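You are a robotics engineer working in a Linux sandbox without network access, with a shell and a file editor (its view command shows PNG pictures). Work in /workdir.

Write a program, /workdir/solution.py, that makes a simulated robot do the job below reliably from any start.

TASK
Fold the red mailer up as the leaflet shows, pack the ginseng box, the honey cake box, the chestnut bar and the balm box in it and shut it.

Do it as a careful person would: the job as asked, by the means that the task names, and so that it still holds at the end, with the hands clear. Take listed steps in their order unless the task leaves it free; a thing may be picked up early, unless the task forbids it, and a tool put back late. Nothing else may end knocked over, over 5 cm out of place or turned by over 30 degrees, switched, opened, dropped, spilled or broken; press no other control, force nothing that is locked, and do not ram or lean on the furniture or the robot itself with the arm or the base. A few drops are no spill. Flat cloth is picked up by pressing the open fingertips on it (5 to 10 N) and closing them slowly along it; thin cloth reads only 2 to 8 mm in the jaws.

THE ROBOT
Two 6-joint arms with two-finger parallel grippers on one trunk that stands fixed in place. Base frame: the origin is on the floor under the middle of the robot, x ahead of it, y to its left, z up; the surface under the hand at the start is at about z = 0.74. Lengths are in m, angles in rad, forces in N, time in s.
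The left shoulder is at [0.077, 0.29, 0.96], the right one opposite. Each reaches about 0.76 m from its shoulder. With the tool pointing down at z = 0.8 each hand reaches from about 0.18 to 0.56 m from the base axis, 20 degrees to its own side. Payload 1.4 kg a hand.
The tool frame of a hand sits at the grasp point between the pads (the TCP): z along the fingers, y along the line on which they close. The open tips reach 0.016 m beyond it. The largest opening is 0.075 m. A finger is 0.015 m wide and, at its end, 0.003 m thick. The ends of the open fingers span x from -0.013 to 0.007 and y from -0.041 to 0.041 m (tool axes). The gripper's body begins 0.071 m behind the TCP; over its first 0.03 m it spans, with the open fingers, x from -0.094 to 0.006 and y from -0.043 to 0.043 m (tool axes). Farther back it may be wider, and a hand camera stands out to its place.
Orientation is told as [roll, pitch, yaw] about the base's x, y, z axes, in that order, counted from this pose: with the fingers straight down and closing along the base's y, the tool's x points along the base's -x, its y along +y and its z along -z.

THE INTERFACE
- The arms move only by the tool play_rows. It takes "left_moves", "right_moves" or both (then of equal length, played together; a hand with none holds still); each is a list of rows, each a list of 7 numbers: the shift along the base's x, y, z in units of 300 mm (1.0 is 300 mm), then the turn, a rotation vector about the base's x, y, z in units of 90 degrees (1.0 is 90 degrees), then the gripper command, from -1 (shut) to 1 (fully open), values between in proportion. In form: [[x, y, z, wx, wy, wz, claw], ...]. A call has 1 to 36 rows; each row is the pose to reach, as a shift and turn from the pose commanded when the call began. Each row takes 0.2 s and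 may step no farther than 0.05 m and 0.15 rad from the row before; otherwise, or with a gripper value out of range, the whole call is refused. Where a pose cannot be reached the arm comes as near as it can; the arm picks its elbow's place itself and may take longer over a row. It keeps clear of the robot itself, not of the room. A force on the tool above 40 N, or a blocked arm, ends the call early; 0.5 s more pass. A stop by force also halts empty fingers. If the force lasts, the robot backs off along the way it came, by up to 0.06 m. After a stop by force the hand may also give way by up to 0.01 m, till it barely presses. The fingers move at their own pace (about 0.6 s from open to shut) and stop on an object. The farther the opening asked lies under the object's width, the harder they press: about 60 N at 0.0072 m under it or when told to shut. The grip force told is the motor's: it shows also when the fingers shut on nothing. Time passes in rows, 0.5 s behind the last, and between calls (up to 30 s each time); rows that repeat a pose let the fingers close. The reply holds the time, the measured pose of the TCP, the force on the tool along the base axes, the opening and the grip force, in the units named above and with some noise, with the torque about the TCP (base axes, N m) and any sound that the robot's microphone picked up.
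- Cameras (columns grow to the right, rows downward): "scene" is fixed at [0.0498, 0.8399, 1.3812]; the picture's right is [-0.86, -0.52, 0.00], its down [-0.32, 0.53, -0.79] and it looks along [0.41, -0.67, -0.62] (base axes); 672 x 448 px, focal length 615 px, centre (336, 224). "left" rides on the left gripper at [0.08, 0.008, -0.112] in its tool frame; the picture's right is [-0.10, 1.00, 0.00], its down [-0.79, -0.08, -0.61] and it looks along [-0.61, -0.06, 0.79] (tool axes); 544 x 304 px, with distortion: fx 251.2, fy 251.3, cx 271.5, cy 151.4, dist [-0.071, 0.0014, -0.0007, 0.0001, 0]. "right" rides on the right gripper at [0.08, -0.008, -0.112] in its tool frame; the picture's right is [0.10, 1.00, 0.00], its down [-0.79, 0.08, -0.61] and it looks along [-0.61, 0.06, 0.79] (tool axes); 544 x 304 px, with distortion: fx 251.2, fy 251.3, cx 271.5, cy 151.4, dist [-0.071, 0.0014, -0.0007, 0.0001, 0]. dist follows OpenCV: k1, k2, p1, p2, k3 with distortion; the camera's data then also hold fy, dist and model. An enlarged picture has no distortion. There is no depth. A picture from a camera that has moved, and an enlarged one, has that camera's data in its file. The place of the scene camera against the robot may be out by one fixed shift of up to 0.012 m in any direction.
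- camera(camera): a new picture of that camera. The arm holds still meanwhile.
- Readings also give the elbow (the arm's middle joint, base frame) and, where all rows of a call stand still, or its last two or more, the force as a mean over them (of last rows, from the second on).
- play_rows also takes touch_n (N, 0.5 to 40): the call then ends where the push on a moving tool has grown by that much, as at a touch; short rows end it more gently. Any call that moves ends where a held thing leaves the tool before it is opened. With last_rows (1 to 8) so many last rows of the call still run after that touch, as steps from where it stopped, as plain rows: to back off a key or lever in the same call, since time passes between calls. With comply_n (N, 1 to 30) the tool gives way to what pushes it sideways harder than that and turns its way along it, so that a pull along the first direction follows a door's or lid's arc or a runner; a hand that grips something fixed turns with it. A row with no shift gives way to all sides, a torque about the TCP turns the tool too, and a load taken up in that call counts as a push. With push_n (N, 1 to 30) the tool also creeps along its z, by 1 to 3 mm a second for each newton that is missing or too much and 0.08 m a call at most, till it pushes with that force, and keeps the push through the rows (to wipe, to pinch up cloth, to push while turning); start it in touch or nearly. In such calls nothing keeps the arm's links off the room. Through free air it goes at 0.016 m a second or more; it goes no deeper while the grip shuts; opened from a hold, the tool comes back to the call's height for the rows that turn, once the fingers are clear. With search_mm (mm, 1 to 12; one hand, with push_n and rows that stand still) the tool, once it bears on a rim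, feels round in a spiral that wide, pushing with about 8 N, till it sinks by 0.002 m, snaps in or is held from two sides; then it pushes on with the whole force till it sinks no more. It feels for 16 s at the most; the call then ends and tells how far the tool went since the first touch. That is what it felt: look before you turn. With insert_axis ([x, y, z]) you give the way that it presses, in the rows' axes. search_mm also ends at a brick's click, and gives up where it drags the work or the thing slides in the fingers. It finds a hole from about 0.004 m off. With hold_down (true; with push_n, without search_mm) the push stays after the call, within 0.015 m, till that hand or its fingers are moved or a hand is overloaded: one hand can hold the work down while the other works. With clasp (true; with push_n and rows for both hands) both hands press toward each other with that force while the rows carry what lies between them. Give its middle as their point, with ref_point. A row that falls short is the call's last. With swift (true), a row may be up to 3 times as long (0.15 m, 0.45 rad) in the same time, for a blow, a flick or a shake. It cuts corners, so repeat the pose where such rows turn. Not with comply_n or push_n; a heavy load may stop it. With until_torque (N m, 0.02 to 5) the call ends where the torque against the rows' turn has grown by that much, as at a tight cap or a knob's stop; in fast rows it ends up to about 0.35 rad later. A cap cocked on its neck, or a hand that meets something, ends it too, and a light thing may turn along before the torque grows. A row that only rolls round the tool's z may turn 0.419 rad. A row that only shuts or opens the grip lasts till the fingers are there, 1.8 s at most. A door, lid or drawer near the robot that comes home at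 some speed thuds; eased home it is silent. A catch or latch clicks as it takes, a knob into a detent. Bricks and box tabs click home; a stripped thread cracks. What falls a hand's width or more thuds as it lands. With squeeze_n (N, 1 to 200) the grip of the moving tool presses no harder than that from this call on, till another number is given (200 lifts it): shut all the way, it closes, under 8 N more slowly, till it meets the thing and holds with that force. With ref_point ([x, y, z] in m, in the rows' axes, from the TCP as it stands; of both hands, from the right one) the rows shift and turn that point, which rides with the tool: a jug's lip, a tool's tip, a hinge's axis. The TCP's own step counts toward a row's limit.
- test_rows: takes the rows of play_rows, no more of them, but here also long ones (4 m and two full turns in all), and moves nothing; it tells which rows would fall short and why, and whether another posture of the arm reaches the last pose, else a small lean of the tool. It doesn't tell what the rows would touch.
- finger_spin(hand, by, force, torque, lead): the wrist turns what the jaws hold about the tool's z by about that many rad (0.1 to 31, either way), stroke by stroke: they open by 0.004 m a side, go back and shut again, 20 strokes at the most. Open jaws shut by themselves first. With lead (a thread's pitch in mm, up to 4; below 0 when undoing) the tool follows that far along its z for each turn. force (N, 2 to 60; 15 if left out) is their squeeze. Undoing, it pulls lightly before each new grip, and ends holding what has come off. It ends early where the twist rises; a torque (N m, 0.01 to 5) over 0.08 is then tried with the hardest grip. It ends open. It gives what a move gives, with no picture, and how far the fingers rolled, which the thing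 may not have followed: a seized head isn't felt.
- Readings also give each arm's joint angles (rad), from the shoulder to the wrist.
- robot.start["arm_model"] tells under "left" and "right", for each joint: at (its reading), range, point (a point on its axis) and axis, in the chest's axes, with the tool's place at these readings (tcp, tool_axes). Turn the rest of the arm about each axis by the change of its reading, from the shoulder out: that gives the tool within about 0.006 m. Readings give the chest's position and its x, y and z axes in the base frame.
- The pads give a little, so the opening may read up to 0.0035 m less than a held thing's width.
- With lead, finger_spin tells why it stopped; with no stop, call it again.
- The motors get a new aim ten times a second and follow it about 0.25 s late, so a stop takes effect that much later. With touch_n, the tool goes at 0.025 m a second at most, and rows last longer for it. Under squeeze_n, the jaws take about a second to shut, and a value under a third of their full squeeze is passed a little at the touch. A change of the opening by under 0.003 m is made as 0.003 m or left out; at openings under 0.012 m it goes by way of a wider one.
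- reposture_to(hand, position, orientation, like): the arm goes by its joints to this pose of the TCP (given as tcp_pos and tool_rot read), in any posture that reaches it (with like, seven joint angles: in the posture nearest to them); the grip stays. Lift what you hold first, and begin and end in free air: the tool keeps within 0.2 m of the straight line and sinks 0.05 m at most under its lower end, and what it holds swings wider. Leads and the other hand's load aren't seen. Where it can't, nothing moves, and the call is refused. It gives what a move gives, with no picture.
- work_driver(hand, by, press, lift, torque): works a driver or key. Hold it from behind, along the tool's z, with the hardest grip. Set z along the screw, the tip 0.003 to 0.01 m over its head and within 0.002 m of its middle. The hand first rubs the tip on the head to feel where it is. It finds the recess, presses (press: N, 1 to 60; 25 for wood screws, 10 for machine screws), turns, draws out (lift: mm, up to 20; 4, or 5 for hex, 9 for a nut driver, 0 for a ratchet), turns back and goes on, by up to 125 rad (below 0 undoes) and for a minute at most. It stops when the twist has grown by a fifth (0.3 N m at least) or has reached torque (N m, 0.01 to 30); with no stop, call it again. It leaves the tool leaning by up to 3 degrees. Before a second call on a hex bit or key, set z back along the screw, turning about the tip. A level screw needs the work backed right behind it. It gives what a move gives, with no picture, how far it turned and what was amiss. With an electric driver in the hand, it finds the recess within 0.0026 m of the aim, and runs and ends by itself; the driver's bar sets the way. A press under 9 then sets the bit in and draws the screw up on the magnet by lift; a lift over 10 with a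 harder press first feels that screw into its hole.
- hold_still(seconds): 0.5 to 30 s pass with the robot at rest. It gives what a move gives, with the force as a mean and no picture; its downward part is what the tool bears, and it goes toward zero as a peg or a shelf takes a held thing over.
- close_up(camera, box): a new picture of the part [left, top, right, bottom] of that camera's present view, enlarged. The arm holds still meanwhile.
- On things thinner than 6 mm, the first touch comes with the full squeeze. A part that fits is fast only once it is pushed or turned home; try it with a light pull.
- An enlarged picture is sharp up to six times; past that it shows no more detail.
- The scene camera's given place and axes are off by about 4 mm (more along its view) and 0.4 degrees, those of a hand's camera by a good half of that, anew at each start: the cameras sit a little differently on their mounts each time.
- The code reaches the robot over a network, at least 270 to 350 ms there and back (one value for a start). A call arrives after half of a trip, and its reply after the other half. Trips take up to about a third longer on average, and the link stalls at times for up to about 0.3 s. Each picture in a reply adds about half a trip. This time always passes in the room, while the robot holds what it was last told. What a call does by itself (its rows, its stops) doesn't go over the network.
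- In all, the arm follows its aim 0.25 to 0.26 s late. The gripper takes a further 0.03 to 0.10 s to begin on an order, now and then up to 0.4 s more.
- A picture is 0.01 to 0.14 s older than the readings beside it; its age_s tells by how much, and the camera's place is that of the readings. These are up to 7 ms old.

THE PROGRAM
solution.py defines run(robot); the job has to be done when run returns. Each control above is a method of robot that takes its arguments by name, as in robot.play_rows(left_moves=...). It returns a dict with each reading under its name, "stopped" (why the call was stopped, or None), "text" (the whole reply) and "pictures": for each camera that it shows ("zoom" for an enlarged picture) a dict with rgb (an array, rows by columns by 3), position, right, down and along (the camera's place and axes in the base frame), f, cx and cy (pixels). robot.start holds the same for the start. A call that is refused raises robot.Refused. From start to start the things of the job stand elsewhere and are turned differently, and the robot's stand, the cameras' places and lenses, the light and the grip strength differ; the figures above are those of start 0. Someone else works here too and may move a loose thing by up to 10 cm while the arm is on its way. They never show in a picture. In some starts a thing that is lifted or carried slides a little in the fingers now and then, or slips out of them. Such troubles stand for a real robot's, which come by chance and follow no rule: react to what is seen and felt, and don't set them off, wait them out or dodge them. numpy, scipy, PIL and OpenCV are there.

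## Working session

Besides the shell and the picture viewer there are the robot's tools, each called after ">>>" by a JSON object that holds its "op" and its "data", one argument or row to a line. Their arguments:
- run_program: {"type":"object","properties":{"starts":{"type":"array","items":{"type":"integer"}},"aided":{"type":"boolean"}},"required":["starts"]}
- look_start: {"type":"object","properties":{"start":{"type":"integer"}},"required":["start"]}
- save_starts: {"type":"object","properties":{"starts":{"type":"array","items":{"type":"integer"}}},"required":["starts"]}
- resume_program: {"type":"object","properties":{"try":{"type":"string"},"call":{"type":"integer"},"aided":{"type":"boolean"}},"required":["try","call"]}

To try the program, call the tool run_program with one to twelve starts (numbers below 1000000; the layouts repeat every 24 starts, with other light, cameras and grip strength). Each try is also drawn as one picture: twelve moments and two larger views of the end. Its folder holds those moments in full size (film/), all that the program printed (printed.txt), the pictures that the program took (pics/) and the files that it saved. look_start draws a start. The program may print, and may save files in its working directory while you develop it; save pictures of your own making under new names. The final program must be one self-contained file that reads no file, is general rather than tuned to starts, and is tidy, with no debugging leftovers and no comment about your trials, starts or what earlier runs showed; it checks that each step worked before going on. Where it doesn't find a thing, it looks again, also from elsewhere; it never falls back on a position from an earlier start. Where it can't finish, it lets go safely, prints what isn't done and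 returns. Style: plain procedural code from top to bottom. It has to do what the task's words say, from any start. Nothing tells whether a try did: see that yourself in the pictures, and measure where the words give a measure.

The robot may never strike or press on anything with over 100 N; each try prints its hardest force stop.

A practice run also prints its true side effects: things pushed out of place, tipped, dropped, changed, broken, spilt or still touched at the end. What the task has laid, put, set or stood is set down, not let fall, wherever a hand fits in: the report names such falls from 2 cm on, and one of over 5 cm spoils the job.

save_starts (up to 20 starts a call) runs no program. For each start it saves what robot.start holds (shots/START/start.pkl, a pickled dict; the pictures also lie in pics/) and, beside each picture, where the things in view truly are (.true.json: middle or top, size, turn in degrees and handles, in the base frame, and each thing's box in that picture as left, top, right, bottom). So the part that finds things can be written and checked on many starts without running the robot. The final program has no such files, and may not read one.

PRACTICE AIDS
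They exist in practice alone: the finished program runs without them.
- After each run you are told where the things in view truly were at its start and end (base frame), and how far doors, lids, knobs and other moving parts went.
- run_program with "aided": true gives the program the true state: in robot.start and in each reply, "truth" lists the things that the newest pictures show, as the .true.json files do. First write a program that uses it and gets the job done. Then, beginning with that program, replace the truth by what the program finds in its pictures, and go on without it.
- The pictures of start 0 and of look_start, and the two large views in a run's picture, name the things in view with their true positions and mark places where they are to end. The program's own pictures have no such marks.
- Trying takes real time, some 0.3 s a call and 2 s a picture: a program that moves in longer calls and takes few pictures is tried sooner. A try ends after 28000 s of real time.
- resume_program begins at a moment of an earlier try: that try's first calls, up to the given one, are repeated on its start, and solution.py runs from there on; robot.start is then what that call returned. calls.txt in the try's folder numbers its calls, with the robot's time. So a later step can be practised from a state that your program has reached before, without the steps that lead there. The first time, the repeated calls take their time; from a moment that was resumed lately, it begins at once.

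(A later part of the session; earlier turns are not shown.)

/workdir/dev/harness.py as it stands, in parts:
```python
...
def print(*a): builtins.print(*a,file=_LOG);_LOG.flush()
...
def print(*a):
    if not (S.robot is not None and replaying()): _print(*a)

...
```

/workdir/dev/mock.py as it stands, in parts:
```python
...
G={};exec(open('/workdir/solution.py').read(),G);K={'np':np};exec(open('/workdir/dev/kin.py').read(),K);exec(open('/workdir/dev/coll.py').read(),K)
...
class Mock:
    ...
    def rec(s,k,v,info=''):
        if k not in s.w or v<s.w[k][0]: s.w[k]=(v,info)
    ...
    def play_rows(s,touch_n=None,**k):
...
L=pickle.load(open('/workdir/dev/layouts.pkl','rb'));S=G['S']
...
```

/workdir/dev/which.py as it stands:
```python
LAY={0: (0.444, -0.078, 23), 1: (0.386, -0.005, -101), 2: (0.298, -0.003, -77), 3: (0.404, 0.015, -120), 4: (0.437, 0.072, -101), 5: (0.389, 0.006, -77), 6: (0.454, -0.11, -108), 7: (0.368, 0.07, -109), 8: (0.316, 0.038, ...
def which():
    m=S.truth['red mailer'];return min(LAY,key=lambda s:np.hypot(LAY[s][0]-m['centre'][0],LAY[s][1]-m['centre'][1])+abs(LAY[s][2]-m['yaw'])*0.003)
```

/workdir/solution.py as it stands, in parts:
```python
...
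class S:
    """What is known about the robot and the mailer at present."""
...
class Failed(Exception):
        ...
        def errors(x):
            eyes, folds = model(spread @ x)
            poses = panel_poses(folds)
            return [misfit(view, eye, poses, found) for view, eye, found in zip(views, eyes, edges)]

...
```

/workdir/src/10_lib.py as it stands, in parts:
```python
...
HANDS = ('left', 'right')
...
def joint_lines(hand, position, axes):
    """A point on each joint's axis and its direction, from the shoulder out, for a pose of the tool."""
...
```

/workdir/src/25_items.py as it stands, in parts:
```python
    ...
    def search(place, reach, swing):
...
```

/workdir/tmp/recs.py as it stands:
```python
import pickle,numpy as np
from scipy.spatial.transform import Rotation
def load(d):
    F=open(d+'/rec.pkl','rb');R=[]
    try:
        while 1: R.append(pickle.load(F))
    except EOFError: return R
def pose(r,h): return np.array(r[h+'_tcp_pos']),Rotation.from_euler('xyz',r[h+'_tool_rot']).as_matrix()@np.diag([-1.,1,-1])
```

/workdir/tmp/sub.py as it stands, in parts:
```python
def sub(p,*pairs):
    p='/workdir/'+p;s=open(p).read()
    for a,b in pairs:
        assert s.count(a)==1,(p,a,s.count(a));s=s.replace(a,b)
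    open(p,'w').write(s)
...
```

```bash
cd /workdir && cat dev/mock.py; cat b.sh; cat dev/full.py; cat dev/part.py; cat tmp/p1.py
```

```text
"""dry run: python3 dev/mock.py x y yaw  -> reach margins / arm gaps of solution.py per dbg tag"""
import sys,os,numpy as np
os.chdir('/workdir/tmp')
G={};exec(open('/workdir/solution.py').read(),G);K={'np':np};exec(open('/workdir/dev/kin.py').read(),K);exec(open('/workdir/dev/coll.py').read(),K)
from scipy.spatial.transform import Rotation as Rot
DOWN=np.diag([-1.,1,-1])
HP=np.array([(x,y,z) for x in(-94,6) for y in(-43,43) for z in(-55,-101)]+[(x,y,z) for x in(73,97) for y in(-20,20) for z in(-130,-106)]+[(0,-40,16),(0,40,16)])/1e3
class Mock:
    mock=1;hold={}
    class Refused(Exception): pass
    def __init__(s,x,y,yaw):
        s.p={'left':np.array([.31,.2,.97]),'right':np.array([.34,-.2,.95])};s.R={h:DOWN for h in s.p};s.o={h:.075 for h in s.p};s.t=0;s.m=(x,y,yaw);s.w={};s.start=s.rep()
    def rep(s,stop=None):
        r={'t':round(s.t),'stopped':stop,'text':'','truth':[dict(name='red mailer',centre=[*s.m[:2],.741],yaw=s.m[2],tilt=0)]}
        for h in s.p: r.update({h+'_tcp_pos':s.p[h],h+'_tool_rot':Rot.from_matrix(s.R[h]@DOWN.T).as_euler('xyz'),h+'_ft_force':np.zeros(3),h+'_opening':s.o[h],h+'_torque':np.zeros(3)})
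        return r
    def rec(s,k,v,info=''):
        if k not in s.w or v<s.w[k][0]: s.w[k]=(v,info)
    def check(s):
        C={}
        for h in s.p:
            q,_,sp=K['ik'](h,s.p[h],s.R[h]);L=K['LIM'];m=np.minimum(q-L[:,0],L[:,1]-q)
            s.rec(h[0]+'J',np.degrees(m.min()),f'j{m.argmin()+1}');s.rec(h[0]+'reach',sp*1e3);C[h]=K['caps'](h,s.p[h],s.R[h])
            if G['S'].table:
                for i,r in ((2,.055),(3,.04)): s.rec('room',(G['room'](np.array(C[h][i])).min()-r)*1e3,h[0]+str(i))
                s.rec('room',G['room'](s.p[h]+HP@s.R[h].T).min()*1e3,h[0]+'hand')
            for i,r in ((2,.066),(3,.044),(4,.04),(5,.018)):
                for P in C[h][i]: s.rec('slab',(np.hypot(max(P[0]-.161,0),max(P[2]-.876,0))-r)*1e3,h[0]+str(i))
        r=[.06,.075,.072,.046,.04,.018,.012]
        for i in range(7):
            for j in range(7): s.rec('arms',(K["segd"](*C["left"][i],*C["right"][j])-r[i]-r[j]+(.03 if max(i,j)<2 else -.022 if 5 in(i,j) else 0))*1e3,f'{i}{j}')
    def play_rows(s,touch_n=None,**k):
        b={h:(s.p[h],s.R[h]) for h in s.p};hs=[h for h in s.p if h+'_moves' in k];s.t+=.85
        for i in range(len(k[hs[0]+'_moves'])):
            s.t+=.2
            for h in hs:
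                p0,R0=s.p[h],s.R[h]
                w=np.array(k[h+'_moves'][i]);s.p[h]=b[h][0]+w[:3]*.3;s.R[h]=Rot.from_rotvec(w[3:6]*np.pi/2).as_matrix()@b[h][1];s.o[h]=max((w[6]+1)*.0375,s.hold.get(h,.0025))
                assert np.linalg.norm(s.p[h]-p0)<.05 and Rot.from_matrix(s.R[h]@R0.T).magnitude()<.149
            s.check()
            if touch_n and any((s.p[h]+.016*s.R[h][:,2])[2]-abs(s.R[h][2,1])*s.o[h]/2<.743 for h in hs): return s.rep('changed by as much')
            if touch_n and k.get('none'): pass
        if 'left_moves' in k or 1: G['S'].clicks+=1
        return s.rep()
    def hold_still(s,seconds): s.t+=seconds;return s.rep()
def dbg(tag,*h):
    R=G['S'].robot;lim=dict(lJ=8,rJ=8,lreach=15,rreach=15,slab=15,arms=22,room=12)
    bad=' '.join(f'{k}={v:.0f}{"("+i+")" if i else ""}' for k,(v,i) in R.w.items() if v<lim[k] or 'all' in sys.argv)
    if bad: print(f'  {tag}: {bad}')
    R.w={}
import pickle,time
L=pickle.load(open('/workdir/dev/layouts.pkl','rb'));S=G['S']
G['dbg']=dbg;G['print']=lambda *a:print(' ',*a) if str(a[0]).startswith(('Stop','plan')) and (a[0]!='plan' or 'plan' in sys.argv) else None
def survey():
    S.table,S.easel,S.items,S.folds=lay['table'],lay['easel'],{n:p.copy() for n,p in lay['items'].items()},{};G['set_frame'](*lay['blank']);G['high_pictures'](G['HIGH_LOOKS']);G['low_pictures'](G['LOW_LOOKS']);dbg('survey')
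_take=G['take'];_jaws=G['jaws']
def take(name,*a,**k):
    Mock.hold={G['hand_for'](name):G['SIZES'][name][1]/1e3};return _take(name,*a,**k)
_pf=G['pinch_front'];_pr=G['prise_up_front']
def free(f):
    def g(*a): Mock.hold={};return f(*a)
    return g
G.update(survey=survey,picture=lambda c:None,calibrate=lambda *a:None,match=lambda *a:None,table_map=lambda *a:None,take=take,pinch_front=free(_pf),prise_up_front=free(_pr),
  spot_item=lambda n,s:(1,S.items[n]),fit_item=lambda n,v,p:(1,p),is_inside=lambda n,h:G['travel'](**{h:[G['at']((G['SIDE'][h]*60,-20,140),G['leaning'](h,0,0,90),75)]}) or 1)
for i in [int(a) for a in sys.argv[1:] if a.isdigit() and __name__=='__main__']:
    lay=L[i];t0=time.time();S.table=None;S.pressing={};R=Mock(*lay['blank']);print('layout',i);G['run'](R);dbg('end');print('  time',round(R.t),'cpu',round(time.time()-t0),*[np.round(np.multiply(S.places[k],(1e3,1e3,1))) for k in('prising','walls')])
#!/bin/bash
# build solution.py from src + harness + experiment, then dry-run it (always!): ./b.sh dev/rN.py layouts...
cd /workdir; f=$1; shift; cat src/*.py dev/harness.py dev/which.py "$f" > solution.py; python3 -m py_compile solution.py && python3 dev/mock.py "$@" 2>&1 | tail -${N:-40}

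"""margins of single steps at chosen places: part(layout, place, folds, fn)"""
import sys;sys.argv=sys.argv[:1]
src=open('/workdir/dev/mock.py').read();M={'__name__':'m'};exec(src,M);G,S,L,Mock=M['G'],M['S'],M['L'],M['Mock']
import numpy as np
G['dbg']=lambda *a:None
def part(i,place,fn,folds=None,places=None):
    lay=L[i];S.table,S.easel,S.items,S.pressing=lay['table'],lay['easel'],{},{};R=Mock(*place);G['start'](R);G['set_frame'](*place)
    S.folds=dict(folds or dict(front=82,back=82,lid=0));S.places={k:place for k in('ears','sides','lid','walls','prising')};S.places.update(places or {})
    fn();w=R.w
    print(i,np.round(np.multiply(place,(1e3,1e3,1))),' '.join(f'{k}={v:.0f}{"("+n+")" if n else ""}' for k,(v,n) in w.items()))
exec(open('/workdir/dev/part.py').read())
for i in range(24):
    lay=L[i];S.table,S.easel=lay['table'],lay['easel'];G['choose_places']();P=dict(S.places)
    if lay['easel'][0]>.58 and lay['table'][0]<.31: continue
    def f():
        G['travel'](left=[G['at']((-225,0,135),G['leaning']('left',50,12,0),0)]);S.robot.w={}
        try: G['right_back_wall']('left')
        except G['Failed']: pass
    part(i,P['sides'],f,dict(front=88,back=70,lid=0))
```

```bash
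cd /workdir && cat > tmp/e2.py <<'E'
import sys; sys.path.insert(0,'tmp')
from recs import load,pose
import numpy as np,pickle
exec(open('src/10_lib.py').read())
np.set_printoptions(precision=0,suppress=True,linewidth=200)
def parts(hand,position,axes):
    (foot, _), (shoulder, across), (elbow, _), (pitch, _), (wrist, _), _ = joint_lines(hand, position, axes)
    return 'pitch',pitch*1e3,'wrist',wrist*1e3,'col',np.linalg.norm((np.array([pitch,wrist]) - foot).clip((-9, -9, 0)), axis=1) * 1000 - 55-66,'slab',np.linalg.norm((np.array([pitch,wrist]) - (0.161, 9, 0.876)).clip(0), axis=1) * 1000-66,'r',round(np.linalg.norm(pitch-shoulder)*1e3)
for run,h,ids in (('056_start10','right',(458,459,460,469,470,471,473,474,475,476)),('056_start5','right',range(124,130)),('056_start14','right',(351,352))):
    R=load('runs/'+run)
    for i in ids:
        n,r=R[i]
        if h+'_tcp_pos' not in r: continue
        p,Q=pose(r,h)
        print(run[-2:],i,p*1e3,np.degrees(r[h+'_joint angles']),np.array(r[h+'_ft_force']),*parts(h,p,Q),'BODY' if 'body' in r['text'] else 'OOR' if 'out of reach' in r['text'] else '',(r['stopped'] or '')[50:80])
print(np.degrees(R[0][1]['arm_model']['right']['range']))
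E
python3 tmp/e2.py; cat dev/kin.py | head -30
```

```text
10 458 [ 264. -364.  762.] [ -7.   6.   0. 161.  -6. 114.  49.] [-0.  0.  0.] pitch [ 219. -320.  998.] wrist [ 243. -323.  928.] col [44. 63.] slab [69. 31.] r 145  
10 459 [ 283. -327.  787.] [  2.  -1.   0. 158.   3. 112.  42.] [1. 1. 0.] pitch [ 227. -295. 1023.] wrist [ 254. -294.  953.] col [58. 73.] slab [95. 55.] r 160 BODY 
10 460 [ 283. -327.  791.] [  2.  -2.   0. 157.   4. 112.  42.] [-0. -1. -1.] pitch [ 227. -295. 1026.] wrist [ 253. -294.  957.] col [59. 72.] slab [98. 57.] r 161 BODY 
10 470 [ 285. -326.  792.] [  2.  -2.   0. 157.   4. 112.  43.] [-0.  0.  1.] pitch [ 227. -295. 1027.] wrist [ 254. -294.  958.] col [59. 73.] slab [99. 58.] r 162  
10 471 [ 283. -327.  759.] [  2.   8.   0. 160.  -9. 112.  43.] [1. 1. 3.] pitch [ 227. -294.  994.] wrist [ 253. -293.  925.] col [49. 72.] slab [69. 38.] r 151  ol passed its limit at 57 N (t
10 473 [ 283. -327.  764.] [  2.   6.   0. 160.  -6. 112.  43.] [-0.  0.  1.] pitch [ 227. -293. 1000.] wrist [ 253. -292.  930.] col [50. 72.] slab [74. 41.] r 152  
10 474 [ 289. -314.  789.] [  5.  -1.   0. 157.   2. 111.  41.] [-1.  0. -0.] pitch [ 229. -285. 1024.] wrist [ 256. -283.  955.] col [61. 76.] slab [97. 58.] r 163 BODY 
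10 475 [ 289. -313.  789.] [  5.  -1.   0. 157.   2. 111.  41.] [-1.  0.  0.] pitch [ 229. -285. 1024.] wrist [ 256. -283.  955.] col [60. 76.] slab [97. 58.] r 163 BODY 
10 476 [368. -43. 843.] [ 44.  22.   0. 112.  22. 108.  34.] [-1. -0.  0.] pitch [ 303.  -66. 1077.] wrist [ 324.  -45. 1009.] col [236. 249.] slab [180. 145.] r 338  
t5 125 [516. -83. 821.] [14. 66.  0. 46. 68. 66. 68.] [0. 0. 0.] pitch [ 557. -181. 1030.] wrist [ 557. -181.  956.] col [395. 390.] slab [359. 338.] r 496  
t5 126 [530. -74. 814.] [14. 81.  0. 17. 87. 66. 91.] [ 0.  0. -1.] pitch [ 577. -174. 1021.] wrist [ 569. -176.  948.] col [414. 403.] slab [374. 348.] r 516 OOR 
t5 127 [543. -70. 808.] [14. 82.  0. 17. 84. 66. 94.] [-0.  0.  1.] pitch [ 577. -172. 1016.] wrist [ 573. -173.  942.] col [415. 408.] slab [373. 352.] r 516 OOR 
t5 128 [534. -72. 760.] [14. 88.  0. 17. 82. 66. 95.] [-1. -1.  4.] pitch [ 580. -171.  967.] wrist [ 572. -173.  894.] col [415. 406.] slab [363. 345.] r 516  
t5 129 [532. -71. 757.] [14. 88.  0. 17. 83. 65. 95.] [-1. -0.  1.] pitch [ 580. -171.  963.] wrist [ 571. -174.  890.] col [415. 405.] slab [362. 344.] r 516  ol changed by as much as was a
14 351 [381. -90. 799.] [ 44.  23.   0. 147. -42. 122.  29.] [-0.  0. -0.] pitch [ 223. -144.  970.] wrist [ 265. -104.  924.] col [105. 162.] slab [47. 48.] r 206 OOR 
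14 352 [386. -88. 809.] [ 44.  25.   0. 150. -54. 125.  30.] [-1. -1.  6.] pitch [ 211. -152.  958.] wrist [ 256. -108.  919.] col [ 90. 153.] slab [30. 38.] r 191  ol passed its limit at 51 N (t
[[-148.  173.]
 [ -88.  118.]
 [   0.    0.]
 [   2.  175.]
 [ -88.   88.]
 [   2.  178.]
 [-118.  118.]]
LIM=np.array([[-2.58,3.01],[-1.535,2.059],[0.035,3.054],[-1.535,1.535],[0.035,3.106],[-2.059,2.059]])
def ik(h,p,R):
    """joint angles, joint points, spare reach"""
    s=1. if h=='left' else -1.
    W=np.asarray(p)-0.1663*R[:,2]-0.0439*R[:,0]
    B=np.array([0.06,0.3*s,0.96]);d=W-B
    az=np.arctan2(d[1],d[0]);e=np.array([np.cos(az),np.sin(az),0]);n=np.array([-e[1],e[0],0])
    z=R[:,2];a5=np.arctan2(z@e,z[2])
    if a5<-np.pi/2+0.6: a5+=2*np.pi
    d5=np.sin(a5)*e+np.cos(a5)*np.array([0,0,1.])
    side=np.arcsin(np.clip(z@n,-1,1))
    P5=W-0.074*d5;r=(P5-B)@e-0.02;zz=P5[2]-B[2];L=np.hypot(r,zz)
    l1,l2=0.264,0.2522
    b=np.arccos(np.clip((L*L-l1*l1-l2*l2)/(2*l1*l2),-1,1))
    q2=np.arctan2(r,zz)-np.arctan2(l2*np.sin(b),l1+l2*np.cos(b))
    q4=b+0.2404;q5=a5-q2-q4
    a6=np.cross(d5,n);y0=np.cross(a6,z)
    roll=np.arctan2(-R[:,0]@y0,-R[:,0]@a6)
    q=np.array([-s*az,q2,q4,q5,np.pi/2+s*side,s*roll])
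    E=B+e*(0.02+l1*np.sin(q2))+np.array([0,0,l1*np.cos(q2)])
    return q,(B+0.02*e,E,P5,W),l1+l2-L
def margin(h,p,R):
    q,_,sp=ik(h,p,R)
    return min((q-LIM[:,0]).min(),(LIM[:,1]-q).min(),sp*10)
```

```bash
cd /workdir && cat tmp/sub.py && python3 - <<'E'
import sys;sys.path.insert(0,'tmp')
from sub import sub
sub('dev/mock.py',
("""            q,_,sp=K['ik'](h,s.p[h],s.R[h]);L=K['LIM'];m=np.minimum(q-L[:,0],L[:,1]-q)
""","""            q,_,sp=K['ik'](h,s.p[h],s.R[h]);L=K['LIM'];m=np.minimum(q-L[:,0],L[:,1]-q);s.rec(h[0]+'near',516.2-sp*1e3-180);m[2]=1
"""),
("if touch_n and any((s.p[h]+.016*s.R[h][:,2])[2]-abs(s.R[h][2,1])*s.o[h]/2<.743 for h in hs)","T={h:G['true_pose'](h,s.p[h],s.R[h]) for h in hs} if touch_n else 0\n            if touch_n and any((T[h][0]+.016*T[h][1][:,2])[2]-abs(T[h][1][2,1])*s.o[h]/2<.743 for h in hs)"),
("lim=dict(lJ=8,rJ=8,lreach=15,rreach=15,slab=15,arms=22,room=12)","lim=dict(lJ=6,rJ=6,lreach=18,rreach=18,lnear=12,rnear=12,slab=10,arms=22,room=10)"),
("def survey():\n","OFF=[float(a[4:]) for a in sys.argv if a.startswith('off=')] or [0]\ndef survey():\n    for h in G['HANDS']: S.errors[h][3]=np.radians(OFF[0]);S.aim[h]=(*G['true_pose'](h,*S.sent[h]),75)\n"),
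)
E
cat src/*.py dev/harness.py dev/which.py > solution.py; nproc; for o in 0 6.5 -6.5; do (python3 dev/mock.py 14 off=$o > tmp/mo$o.txt 2>&1 &) ; done; sleep 75; tail -n 60 tmp/mo0.txt tmp/mo6.5.txt tmp/mo-6.5.txt
```

```text
def sub(p,*pairs):
    p='/workdir/'+p;s=open(p).read()
    for a,b in pairs:
        assert s.count(a)==1,(p,a,s.count(a));s=s.replace(a,b)
    open(p,'w').write(s)
def swap(p,start,end,new):
    "replace from start up to (not including) end"
    p='/workdir/'+p;s=open(p).read();a=s.index(start);b=s.index(end,a+1) if end else len(s);open(p,'w').write(s[:a]+new+s[b:])
2
==> tmp/mo0.txt <==
layout 14
  survey: lJ=5(j6) rJ=5(j6)
  120: lnear=-11
  gripped: slab=-6(r5)
  bent: lnear=-13
  let go: lnear=-7
  time 875 cpu 56 [ 420.  -20. -102.] [ 378.  -20. -100.]

==> tmp/mo6.5.txt <==
layout 14
  survey: lnear=11 lJ=1(j6) rnear=9 rJ=1(j6)
  == get_ready t93: rnear=6
  120: lnear=2
  ear: lnear=11
  120: lnear=-36
  120: rnear=-5
  home: slab=6(l5)
  wing back: slab=0(l5)
  home: slab=10(r5)
  == fold_sides t586: slab=4(r5)
  gripped: slab=-16(r5)
  carried: lnear=10
  carried: lnear=-7
  carried: rnear=12
  carried: rnear=12
  bent: lnear=-39
  let go: lnear=-31
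  time 875 cpu 55 [ 420.  -20. -102.] [ 378.  -20. -100.]

==> tmp/mo-6.5.txt <==
layout 14
  survey: lJ=1(j4) rJ=1(j4)
  held: rJ=5(j4) rreach=4
  under: rreach=9
  pass2: rreach=11
  ear: arms=9(52)
  ear: arms=12(25)
  gripped: slab=4(r5)
  gripped: rreach=6
  carried: rreach=12
  (10, 54, 99): lreach=17
  time 875 cpu 55 [ 420.  -20. -102.] [ 378.  -20. -100.]
```

```bash
cd /workdir && cat > tmp/e3.py <<'E'
import sys,glob,re; sys.path.insert(0,'tmp')
from recs import load,pose
import numpy as np,pickle
exec(open('src/10_lib.py').read())
np.set_printoptions(precision=0,suppress=True,linewidth=200)
out=[]
for d in sorted(glob.glob('runs/05[0-9]_start*')):
    try: R=load(d)
    except Exception: continue
    for i,(n,r) in enumerate(R):
        for h in HANDS:
            if h+'_tcp_pos' not in r: continue
            p,Q=pose(r,h);cam=p+Q@(.085,0,-.118);L=joint_lines(h,p,Q)
            g=np.linalg.norm((cam-(.161,9,.876)).clip(0))*1e3;rr=np.linalg.norm(L[3][0]-L[1][0])*1e3
            t=r.get('text','');bad='BODY' if re.search(h+r" hand.*robot's body",t) else 'OOR' if h+' hand out of reach' in t else ''
            out.append((d[5:],i,h[0],round(g),round(rr),bad,cam*1e3,np.degrees(r[h+'_joint angles'])))
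print('bad');[print(*o) for o in out if o[5] and o[4]<300]
print('ok, least camera gap');seen=set()
for o in sorted(out,key=lambda o:o[3]):
    if not o[5] and (o[0],o[1]//30) not in seen and len(seen)<10: seen.add((o[0],o[1]//30));print(*o)
print('ok, least r');seen=set()
for o in sorted(out,key=lambda o:o[4]):
    if not o[5] and (o[0],o[1]//30) not in seen and len(seen)<8: seen.add((o[0],o[1]//30));print(*o)
E
python3 tmp/e3.py
```

```text
bad
055_start0 46 r 78 191 BODY [ 112. -345.  954.] [-11. -28.   0. 150.  39.  85. -17.]
055_start21 162 r 17 216 BODY [ 178. -332.  877.] [-37.  23.   0. 144.   9.  33.   5.]
055_start21 163 r 18 217 BODY [ 179. -333.  876.] [-37.  23.   0. 144.   8.  33.   5.]
056_start1 602 l 102 290 BODY [255.  80. 914.] [ 67.  16.   0. 125.   3.  98. -43.]
056_start1 603 l 101 288 BODY [255.  81. 914.] [ 67.  16.   0. 126.   2.  98. -43.]
056_start1 604 l 101 288 BODY [255.  81. 914.] [ 67.  16.   0. 126.   2.  98. -43.]
056_start1 605 l 101 288 BODY [255.  81. 914.] [ 67.  16.   0. 126.   2.  98. -43.]
056_start1 606 l 101 288 BODY [255.  81. 914.] [ 67.  16.   0. 126.   2.  98. -43.]
056_start1 607 l 101 288 BODY [255.  81. 914.] [ 67.  16.   0. 126.   2.  98. -43.]
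056_start1 608 l 101 288 BODY [255.  81. 914.] [ 67.  16.   0. 126.   2.  98. -43.]
056_start1 609 l 101 288 BODY [255.  81. 914.] [ 67.  16.   0. 126.   2.  98. -43.]
056_start1 610 l 101 288 BODY [255.  81. 914.] [ 67.  16.   0. 126.   2.  98. -43.]
056_start1 611 l 101 288 BODY [255.  80. 914.] [ 67.  16.   0. 126.   2.  98. -43.]
056_start1 612 l 101 288 BODY [255.  80. 914.] [ 67.  16.   0. 126.   2.  98. -43.]
056_start1 613 l 101 288 BODY [255.  81. 913.] [ 67.  16.   0. 126.   2.  98. -43.]
056_start1 614 l 101 288 BODY [255.  81. 913.] [ 67.  16.   0. 126.   2.  98. -43.]
056_start1 615 l 101 288 BODY [255.  80. 913.] [ 67.  16.   0. 126.   2.  98. -43.]
056_start1 616 l 101 288 BODY [255.  80. 913.] [ 67.  16.   0. 126.   2.  98. -43.]
056_start10 384 r 84 215 OOR [ 245. -116.  786.] [ 41.  25.   0. 145. -37. 121.  23.]
056_start10 459 r 29 160 BODY [ 190. -233.  848.] [  2.  -1.   0. 158.   3. 112.  42.]
056_start10 460 r 28 161 BODY [ 189. -233.  851.] [  2.  -2.   0. 157.   4. 112.  42.]
056_start10 474 r 28 163 BODY [ 189. -227.  849.] [  5.  -1.   0. 157.   2. 111.  41.]
056_start10 475 r 27 163 BODY [ 188. -227.  849.] [  5.  -1.   0. 157.   2. 111.  41.]
056_start14 351 r 75 206 OOR [236. -93. 790.] [ 44.  23.   0. 147. -42. 122.  29.]
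056_start14 359 r 82 192 OOR [243. -86. 783.] [ 44.  26.   0. 150. -54. 125.  30.]
056_start5 631 l 91 271 BODY [243. 115. 915.] [ 64.  10.   0. 131.   7.  94. -39.]
056_start5 632 l 91 271 BODY [243. 115. 915.] [ 64.  10.   0. 131.   7.  94. -39.]
056_start5 633 l 91 271 BODY [243. 115. 915.] [ 64.  10.   0. 131.   7.  94. -39.]
056_start5 634 l 91 271 BODY [243. 115. 915.] [ 64.  10.   0. 131.   7.  94. -39.]
056_start5 635 l 91 271 BODY [243. 115. 915.] [ 64.  10.   0. 131.   7.  94. -39.]
056_start5 636 l 91 271 BODY [243. 115. 915.] [ 64.  10.   0. 131.   7.  94. -39.]
056_start5 637 l 91 271 BODY [243. 115. 915.] [ 64.  10.   0. 131.   7.  94. -39.]
056_start5 638 l 91 271 BODY [243. 115. 915.] [ 64.  10.   0. 131.   7.  94. -39.]
056_start5 639 l 91 271 BODY [243. 115. 915.] [ 64.  10.   0. 131.   7.  94. -39.]
056_start5 640 l 91 271 BODY [243. 115. 915.] [ 64.  10.   0. 131.   7.  94. -39.]
056_start5 641 l 90 270 BODY [242. 116. 915.] [ 64.  10.   0. 131.   7.  94. -39.]
056_start5 642 l 90 269 BODY [242. 117. 914.] [ 64.  10.   0. 131.   7.  94. -39.]
056_start5 643 l 90 269 BODY [242. 117. 914.] [ 64.  10.   0. 131.   7.  94. -39.]
056_start5 644 l 90 269 BODY [242. 117. 914.] [ 64.  10.   0. 131.   7.  94. -39.]
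056_start5 645 l 90 269 BODY [242. 117. 914.] [ 64.  10.   0. 131.   7.  94. -39.]
056_start5 646 l 90 269 BODY [242. 117. 914.] [ 64.  10.   0. 131.   7.  94. -39.]
056_start5 647 l 90 269 BODY [242. 117. 914.] [ 64.  10.   0. 131.   7.  94. -39.]
056_start5 648 l 90 269 BODY [242. 117. 914.] [ 64.  10.   0. 131.   7.  94. -39.]
056_start5 649 l 90 268 BODY [242. 117. 914.] [ 64.  10.   0. 131.   7.  94. -39.]
056_start5 650 l 90 268 BODY [242. 117. 914.] [ 64.  10.   0. 131.   7.  94. -39.]
056_start5 651 l 90 268 BODY [242. 117. 914.] [ 64.  10.   0. 131.   7.  94. -39.]
056_start5 652 l 90 268 BODY [242. 117. 914.] [ 64.  10.   0. 131.   7.  94. -39.]
056_start5 653 l 90 268 BODY [242. 117. 914.] [ 64.  10.   0. 131.   7.  94. -39.]
056_start5 654 l 90 268 BODY [242. 117. 914.] [ 64.  10.   0. 131.   7.  94. -39.]
056_start5 655 l 90 269 BODY [242. 117. 914.] [ 64.  10.   0. 131.   7.  94. -39.]
056_start5 656 l 90 269 BODY [242. 117. 914.] [ 64.  10.   0. 131.   7.  94. -39.]
056_start5 657 l 90 269 BODY [242. 117. 914.] [ 64.  10.   0. 131.   7.  94. -39.]
056_start5 658 l 90 269 BODY [242. 117. 914.] [ 64.  10.   0. 131.   7.  94. -39.]
056_start5 659 l 89 269 BODY [242. 115. 914.] [ 65.  10.   0. 131.   7.  94. -39.]
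056_start5 660 l 89 269 BODY [242. 115. 914.] [ 65.  10.   0. 131.   7.  94. -39.]
056_start5 661 l 89 269 BODY [242. 115. 914.] [ 65.  10.   0. 131.   7.  94. -39.]
056_start5 662 l 89 268 BODY [242. 117. 914.] [ 64.  10.   0. 131.   6.  94. -39.]
056_start5 663 l 89 268 BODY [242. 117. 914.] [ 64.  10.   0. 131.   6.  94. -39.]
056_start5 664 l 89 268 BODY [242. 117. 914.] [ 64.  10.   0. 131.   6.  94. -39.]
056_start5 665 l 89 268 BODY [242. 117. 914.] [ 64.  10.   0. 131.   6.  94. -39.]
056_start5 666 l 89 268 BODY [242. 117. 914.] [ 64.  10.   0. 131.   6.  94. -39.]
056_start5 667 l 89 268 BODY [242. 117. 914.] [ 64.  10.   0. 131.   6.  94. -39.]
056_start5 668 l 89 268 BODY [242. 117. 914.] [ 64.  10.   0. 131.   6.  94. -39.]
056_start5 669 l 89 268 BODY [242. 117. 914.] [ 64.  10.   0. 131.   6.  94. -39.]
056_start5 670 l 90 268 BODY [242. 116. 914.] [ 65.  10.   0. 131.   6.  94. -39.]
056_start5 671 l 90 268 BODY [242. 116. 914.] [ 65.  10.   0. 131.   6.  94. -39.]
056_start5 672 l 90 268 BODY [242. 116. 914.] [ 65.  10.   0. 131.   6.  94. -39.]
056_start5 673 l 90 270 BODY [243. 115. 914.] [ 64.  10.   0. 131.   7.  94. -39.]
056_start5 674 l 90 270 BODY [243. 115. 914.] [ 64.  10.   0. 131.   7.  94. -39.]
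056_start5 675 l 89 269 BODY [242. 116. 914.] [ 64.  10.   0. 131.   7.  93. -39.]
056_start5 676 l 90 271 BODY [242. 116. 914.] [ 64.  10.   0. 131.   8.  93. -39.]
056_start5 677 l 90 271 BODY [242. 116. 914.] [ 64.  10.   0. 131.   8.  93. -39.]
056_start5 678 l 90 271 BODY [242. 116. 915.] [ 64.  10.   0. 131.   8.  93. -39.]
056_start5 679 l 90 271 BODY [242. 116. 914.] [ 64.  10.   0. 131.   8.  93. -39.]
056_start5 680 l 90 271 BODY [242. 116. 914.] [ 64.  10.   0. 131.   8.  93. -39.]
056_start5 681 l 89 270 BODY [242. 117. 913.] [ 64.  10.   0. 131.   8.  93. -39.]
ok, least camera gap
055_start21 164 r 18 217  [ 179. -333.  876.] [-37.  23.   0. 144.   8.  33.   5.]
056_start10 461 r 28 159  [ 189. -233.  851.] [  2.  -3.   0. 158.   3. 112.  42.]
056_start0 37 r 32 215  [ 193. -329.  856.] [ -3.  16.   0. 145.   7.  89. -10.]
056_start10 445 r 32 226  [ 193. -311.  871.] [-25.  19.   0. 142.  18.  91.  21.]
055_start0 38 r 34 216  [ 195. -330.  853.] [ -3.  17.   0. 144.   6.  89. -11.]
056_start0 93 r 40 255  [ 201. -193.  853.] [ 33.  22.   0. 134.  10.  96.   7.]
055_start18 100 r 44 223  [ 205. -285.  866.] [ 15.  13.   0. 143.   9.  87. -12.]
056_start0 89 l 45 354  [206.  66. 875.] [ 49.  35.   0. 107.  27.  91.  21.]
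056_start8 237 l 46 250  [207. 304. 829.] [-13.  34.   0. 136.   9.  40.  -6.]
056_start8 240 l 46 250  [207. 305. 828.] [-13.  34.   0. 136.   9.  40.  -7.]
ok, least r
056_start10 456 r 37 144  [ 198. -248.  818.] [ -7.   7.   0. 161.  -7. 114.  49.]
056_start7 476 l 269 154  [421. 234. 945.] [ 21.  13.   0. 159. -76.  52. -82.]
050_start9 114 l 51 156  [201.  86. 907.] [ 25.   9.   0. 159. -10.  79.  94.]
056_start8 458 l 271 157  [422. 221. 949.] [ 24.  14.   0. 158. -77.  53. -83.]
050_start9 290 l 56 162  [217. 352. 820.] [  6.  10.   0. 157.  -9.  70. -45.]
056_start12 36 l 54 164  [215. 388. 855.] [  8.   7.   0. 157.  11.  79. -68.]
056_start19 462 l 273 164  [427. 215. 939.] [ 24.  15.   0. 157. -73.  52. -84.]
050_start9 380 l 261 165  [411. 214. 953.] [ 30.  16.   0. 156. -78.  70. -84.]
```

```bash
cd /workdir; cat > solution.py <<'E'
import numpy as np
def run(robot):
    def p(tag,r): print(tag,np.round(np.array(r['right_tcp_pos'])*1e3),np.round(np.degrees(r['right_tool_rot']),1),[l for l in r['text'].split('\n') if 'reach' in l or 'stopped' in l])
    p('start',robot.start)
    def rows(n,d,w=(0,0,0)): return [[*(np.array(d)*k/n/.3),*(np.array(w)*k/n/90),1] for k in range(1,n+1)]
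    p('out 400',robot.play_rows(right_moves=rows(9,(.4,0,0))))
    p('hold',robot.play_rows(right_moves=rows(2,(0,0,0))))
    p('back 150',robot.play_rows(right_moves=rows(4,(-.15,0,0))))
    p('hold',robot.play_rows(right_moves=rows(2,(0,0,0))))
    p('roll 170',robot.play_rows(right_moves=rows(21,(0,0,0),(0,0,170))))
    p('hold',robot.play_rows(right_moves=rows(2,(0,0,0))))
    p('back 80',robot.play_rows(right_moves=rows(10,(0,0,0),(0,0,-80))))
E
```

```text
(no output)
```

>>> {"op": "run_program", "data": {
  "starts": [14],
  "aided": true
}}

```text
start 14: the program ran to its end; ended at 15 s after 7 calls; force stops 0; side effects: none; picture: runs/057_start14/film.png
truly, at the start (base frame, m): red mailer middle [0.371, -0.005, 0.741], turned -87.0 degrees; ginseng box middle [0.35, 0.323, 0.749], turned 115.0 degrees; red mailer inside top [0.374, -0.004, 0.743], turned -87.0 degrees; honey cake box middle [0.474, 0.348, 0.749], turned -3.0 degrees; chestnut bar middle [0.419, -0.356, 0.748], turned -17.0 degrees; balm box middle [0.591, -0.282, 0.749], turned -93.0 degrees; red mailer right front ear middle [0.281, -0.144, 0.741], turned to -0.0 degrees (shut 90.0, open 0.0); red mailer left front ear middle [0.267, 0.125, 0.741], turned to -0.0 degrees (shut 90.0, open 0.0); red mailer left outer wall middle [0.363, 0.135, 0.741], turned to 0.0 degrees (shut 90.0, open 0.0); red mailer right outer wall middle [0.378, -0.144, 0.741], turned to 0.0 degrees (shut 90.0, open 0.0); red mailer left wall top middle [0.361, 0.17, 0.741], turned to 0.0 degrees (shut 90.0, open 0.0); red mailer right wall top middle [0.38, -0.179, 0.741], turned to 0.0 degrees (shut 90.0, open 0.0); red mailer left inner wall middle [0.359, 0.204, 0.741], turned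 to 0.0 degrees (shut 90.0, open 0.0); red mailer right inner wall middle [0.382, -0.214, 0.741], turned to 0.0 degrees (shut 90.0, open 0.0); red mailer front wall middle [0.273, -0.01, 0.741], turned to 0.0 degrees (shut 90.0, open 0.0); red mailer left back ear middle [0.46, 0.135, 0.741], turned to 0.0 degrees (shut 90.0, open 0.0)
truly, at the end (base frame, m): red mailer middle [0.371, -0.005, 0.741], turned -87.0 degrees; ginseng box middle [0.35, 0.323, 0.749], turned 115.0 degrees; red mailer inside top [0.374, -0.004, 0.743], turned -87.0 degrees; honey cake box middle [0.474, 0.348, 0.749], turned -3.0 degrees; chestnut bar middle [0.419, -0.356, 0.748], turned -17.0 degrees; balm box middle [0.591, -0.282, 0.749], turned -93.0 degrees; red mailer right front ear middle [0.281, -0.144, 0.741], turned to -0.0 degrees (shut 90.0, open 0.0); red mailer left front ear middle [0.267, 0.125, 0.741], turned to -0.0 degrees (shut 90.0, open 0.0); red mailer left outer wall middle [0.363, 0.135, 0.741], turned to 0.0 degrees (shut 90.0, open 0.0); red mailer left wall top middle [0.361, 0.17, 0.741], turned to 0.0 degrees (shut 90.0, open 0.0); red mailer right outer wall middle [0.378, -0.144, 0.741], turned to 0.0 degrees (shut 90.0, open 0.0); red mailer right wall top middle [0.38, -0.179, 0.741], turned to 0.0 degrees (shut 90.0, open 0.0); red mailer left inner wall middle [0.359, 0.204, 0.741], turned to 0.0 degrees (shut 90.0, open 0.0); red mailer right inner wall middle [0.382, -0.214, 0.741], turned to 0.0 degrees (shut 90.0, open 0.0); red mailer front wall middle [0.273, -0.01, 0.741], turned to 0.0 degrees (shut 90.0, open 0.0); red mailer left back ear middle [0.46, 0.135, 0.741], turned to 0.0 degrees (shut 90.0, open 0.0)
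truly, parts that move: red mailer right front ear turns from 90 (shut) to 0 (open) degrees: -0 at the start, -0 to -0 on the way, -0 at the end; red mailer left front ear turns from 90 (shut) to 0 (open) degrees: -0 at the start, -0 to -0 on the way, -0 at the end; red mailer left outer wall turns from 90 (shut) to 0 (open) degrees: 0 at the start, 0 to 0 on the way, 0 at the end; red mailer right outer wall turns from 90 (shut) to 0 (open) degrees: 0 at the start, 0 to 0 on the way, 0 at the end; red mailer left wall top turns from 90 (shut) to 0 (open) degrees: 0 at the start, 0 to 0 on the way, 0 at the end; red mailer right wall top turns from 90 (shut) to 0 (open) degrees: 0 at the start, 0 to 0 on the way, 0 at the end; red mailer left inner wall turns from 90 (shut) to 0 (open) degrees: 0 at the start, 0 to 0 on the way, 0 at the end; red mailer right inner wall turns from 90 (shut) to 0 (open) degrees: 0 at the start, 0 to 0 on the way, 0 at the end
start [ 314. -115.  952.] [ 0.5 -0.2  0.1] []
out 400 [ 478. -102.  949.] [ 4.3 -9.4 -0.4] ['right hand out of reach, approached as far as the arm can: row 4 (row 4: joint 4 at its end (1 is at the shoulder); short by 0.047 m and 0.0 rad)']
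hold [ 480. -101.  950.] [ 4.5 -9.9 -0.4] []
back 150 [ 294. -119.  956.] [ 0.7 -0.6  0.2] []
hold [ 294. -120.  955.] [ 0.6 -0.4  0.2] []
roll 170 [ 294. -118.  953.] [  0.9  -0.6 161.2] ['right hand out of reach, approached as far as the arm can: row 21 (row 21: joint 6 at its end (1 is at the shoulder); short by 0.001 m and 0.122 rad)']
hold [ 294. -118.  953.] [  0.9  -0.6 161.2] []
back 80 [ 295. -117.  954.] [ 0.4 -0.5 83.3] []
```

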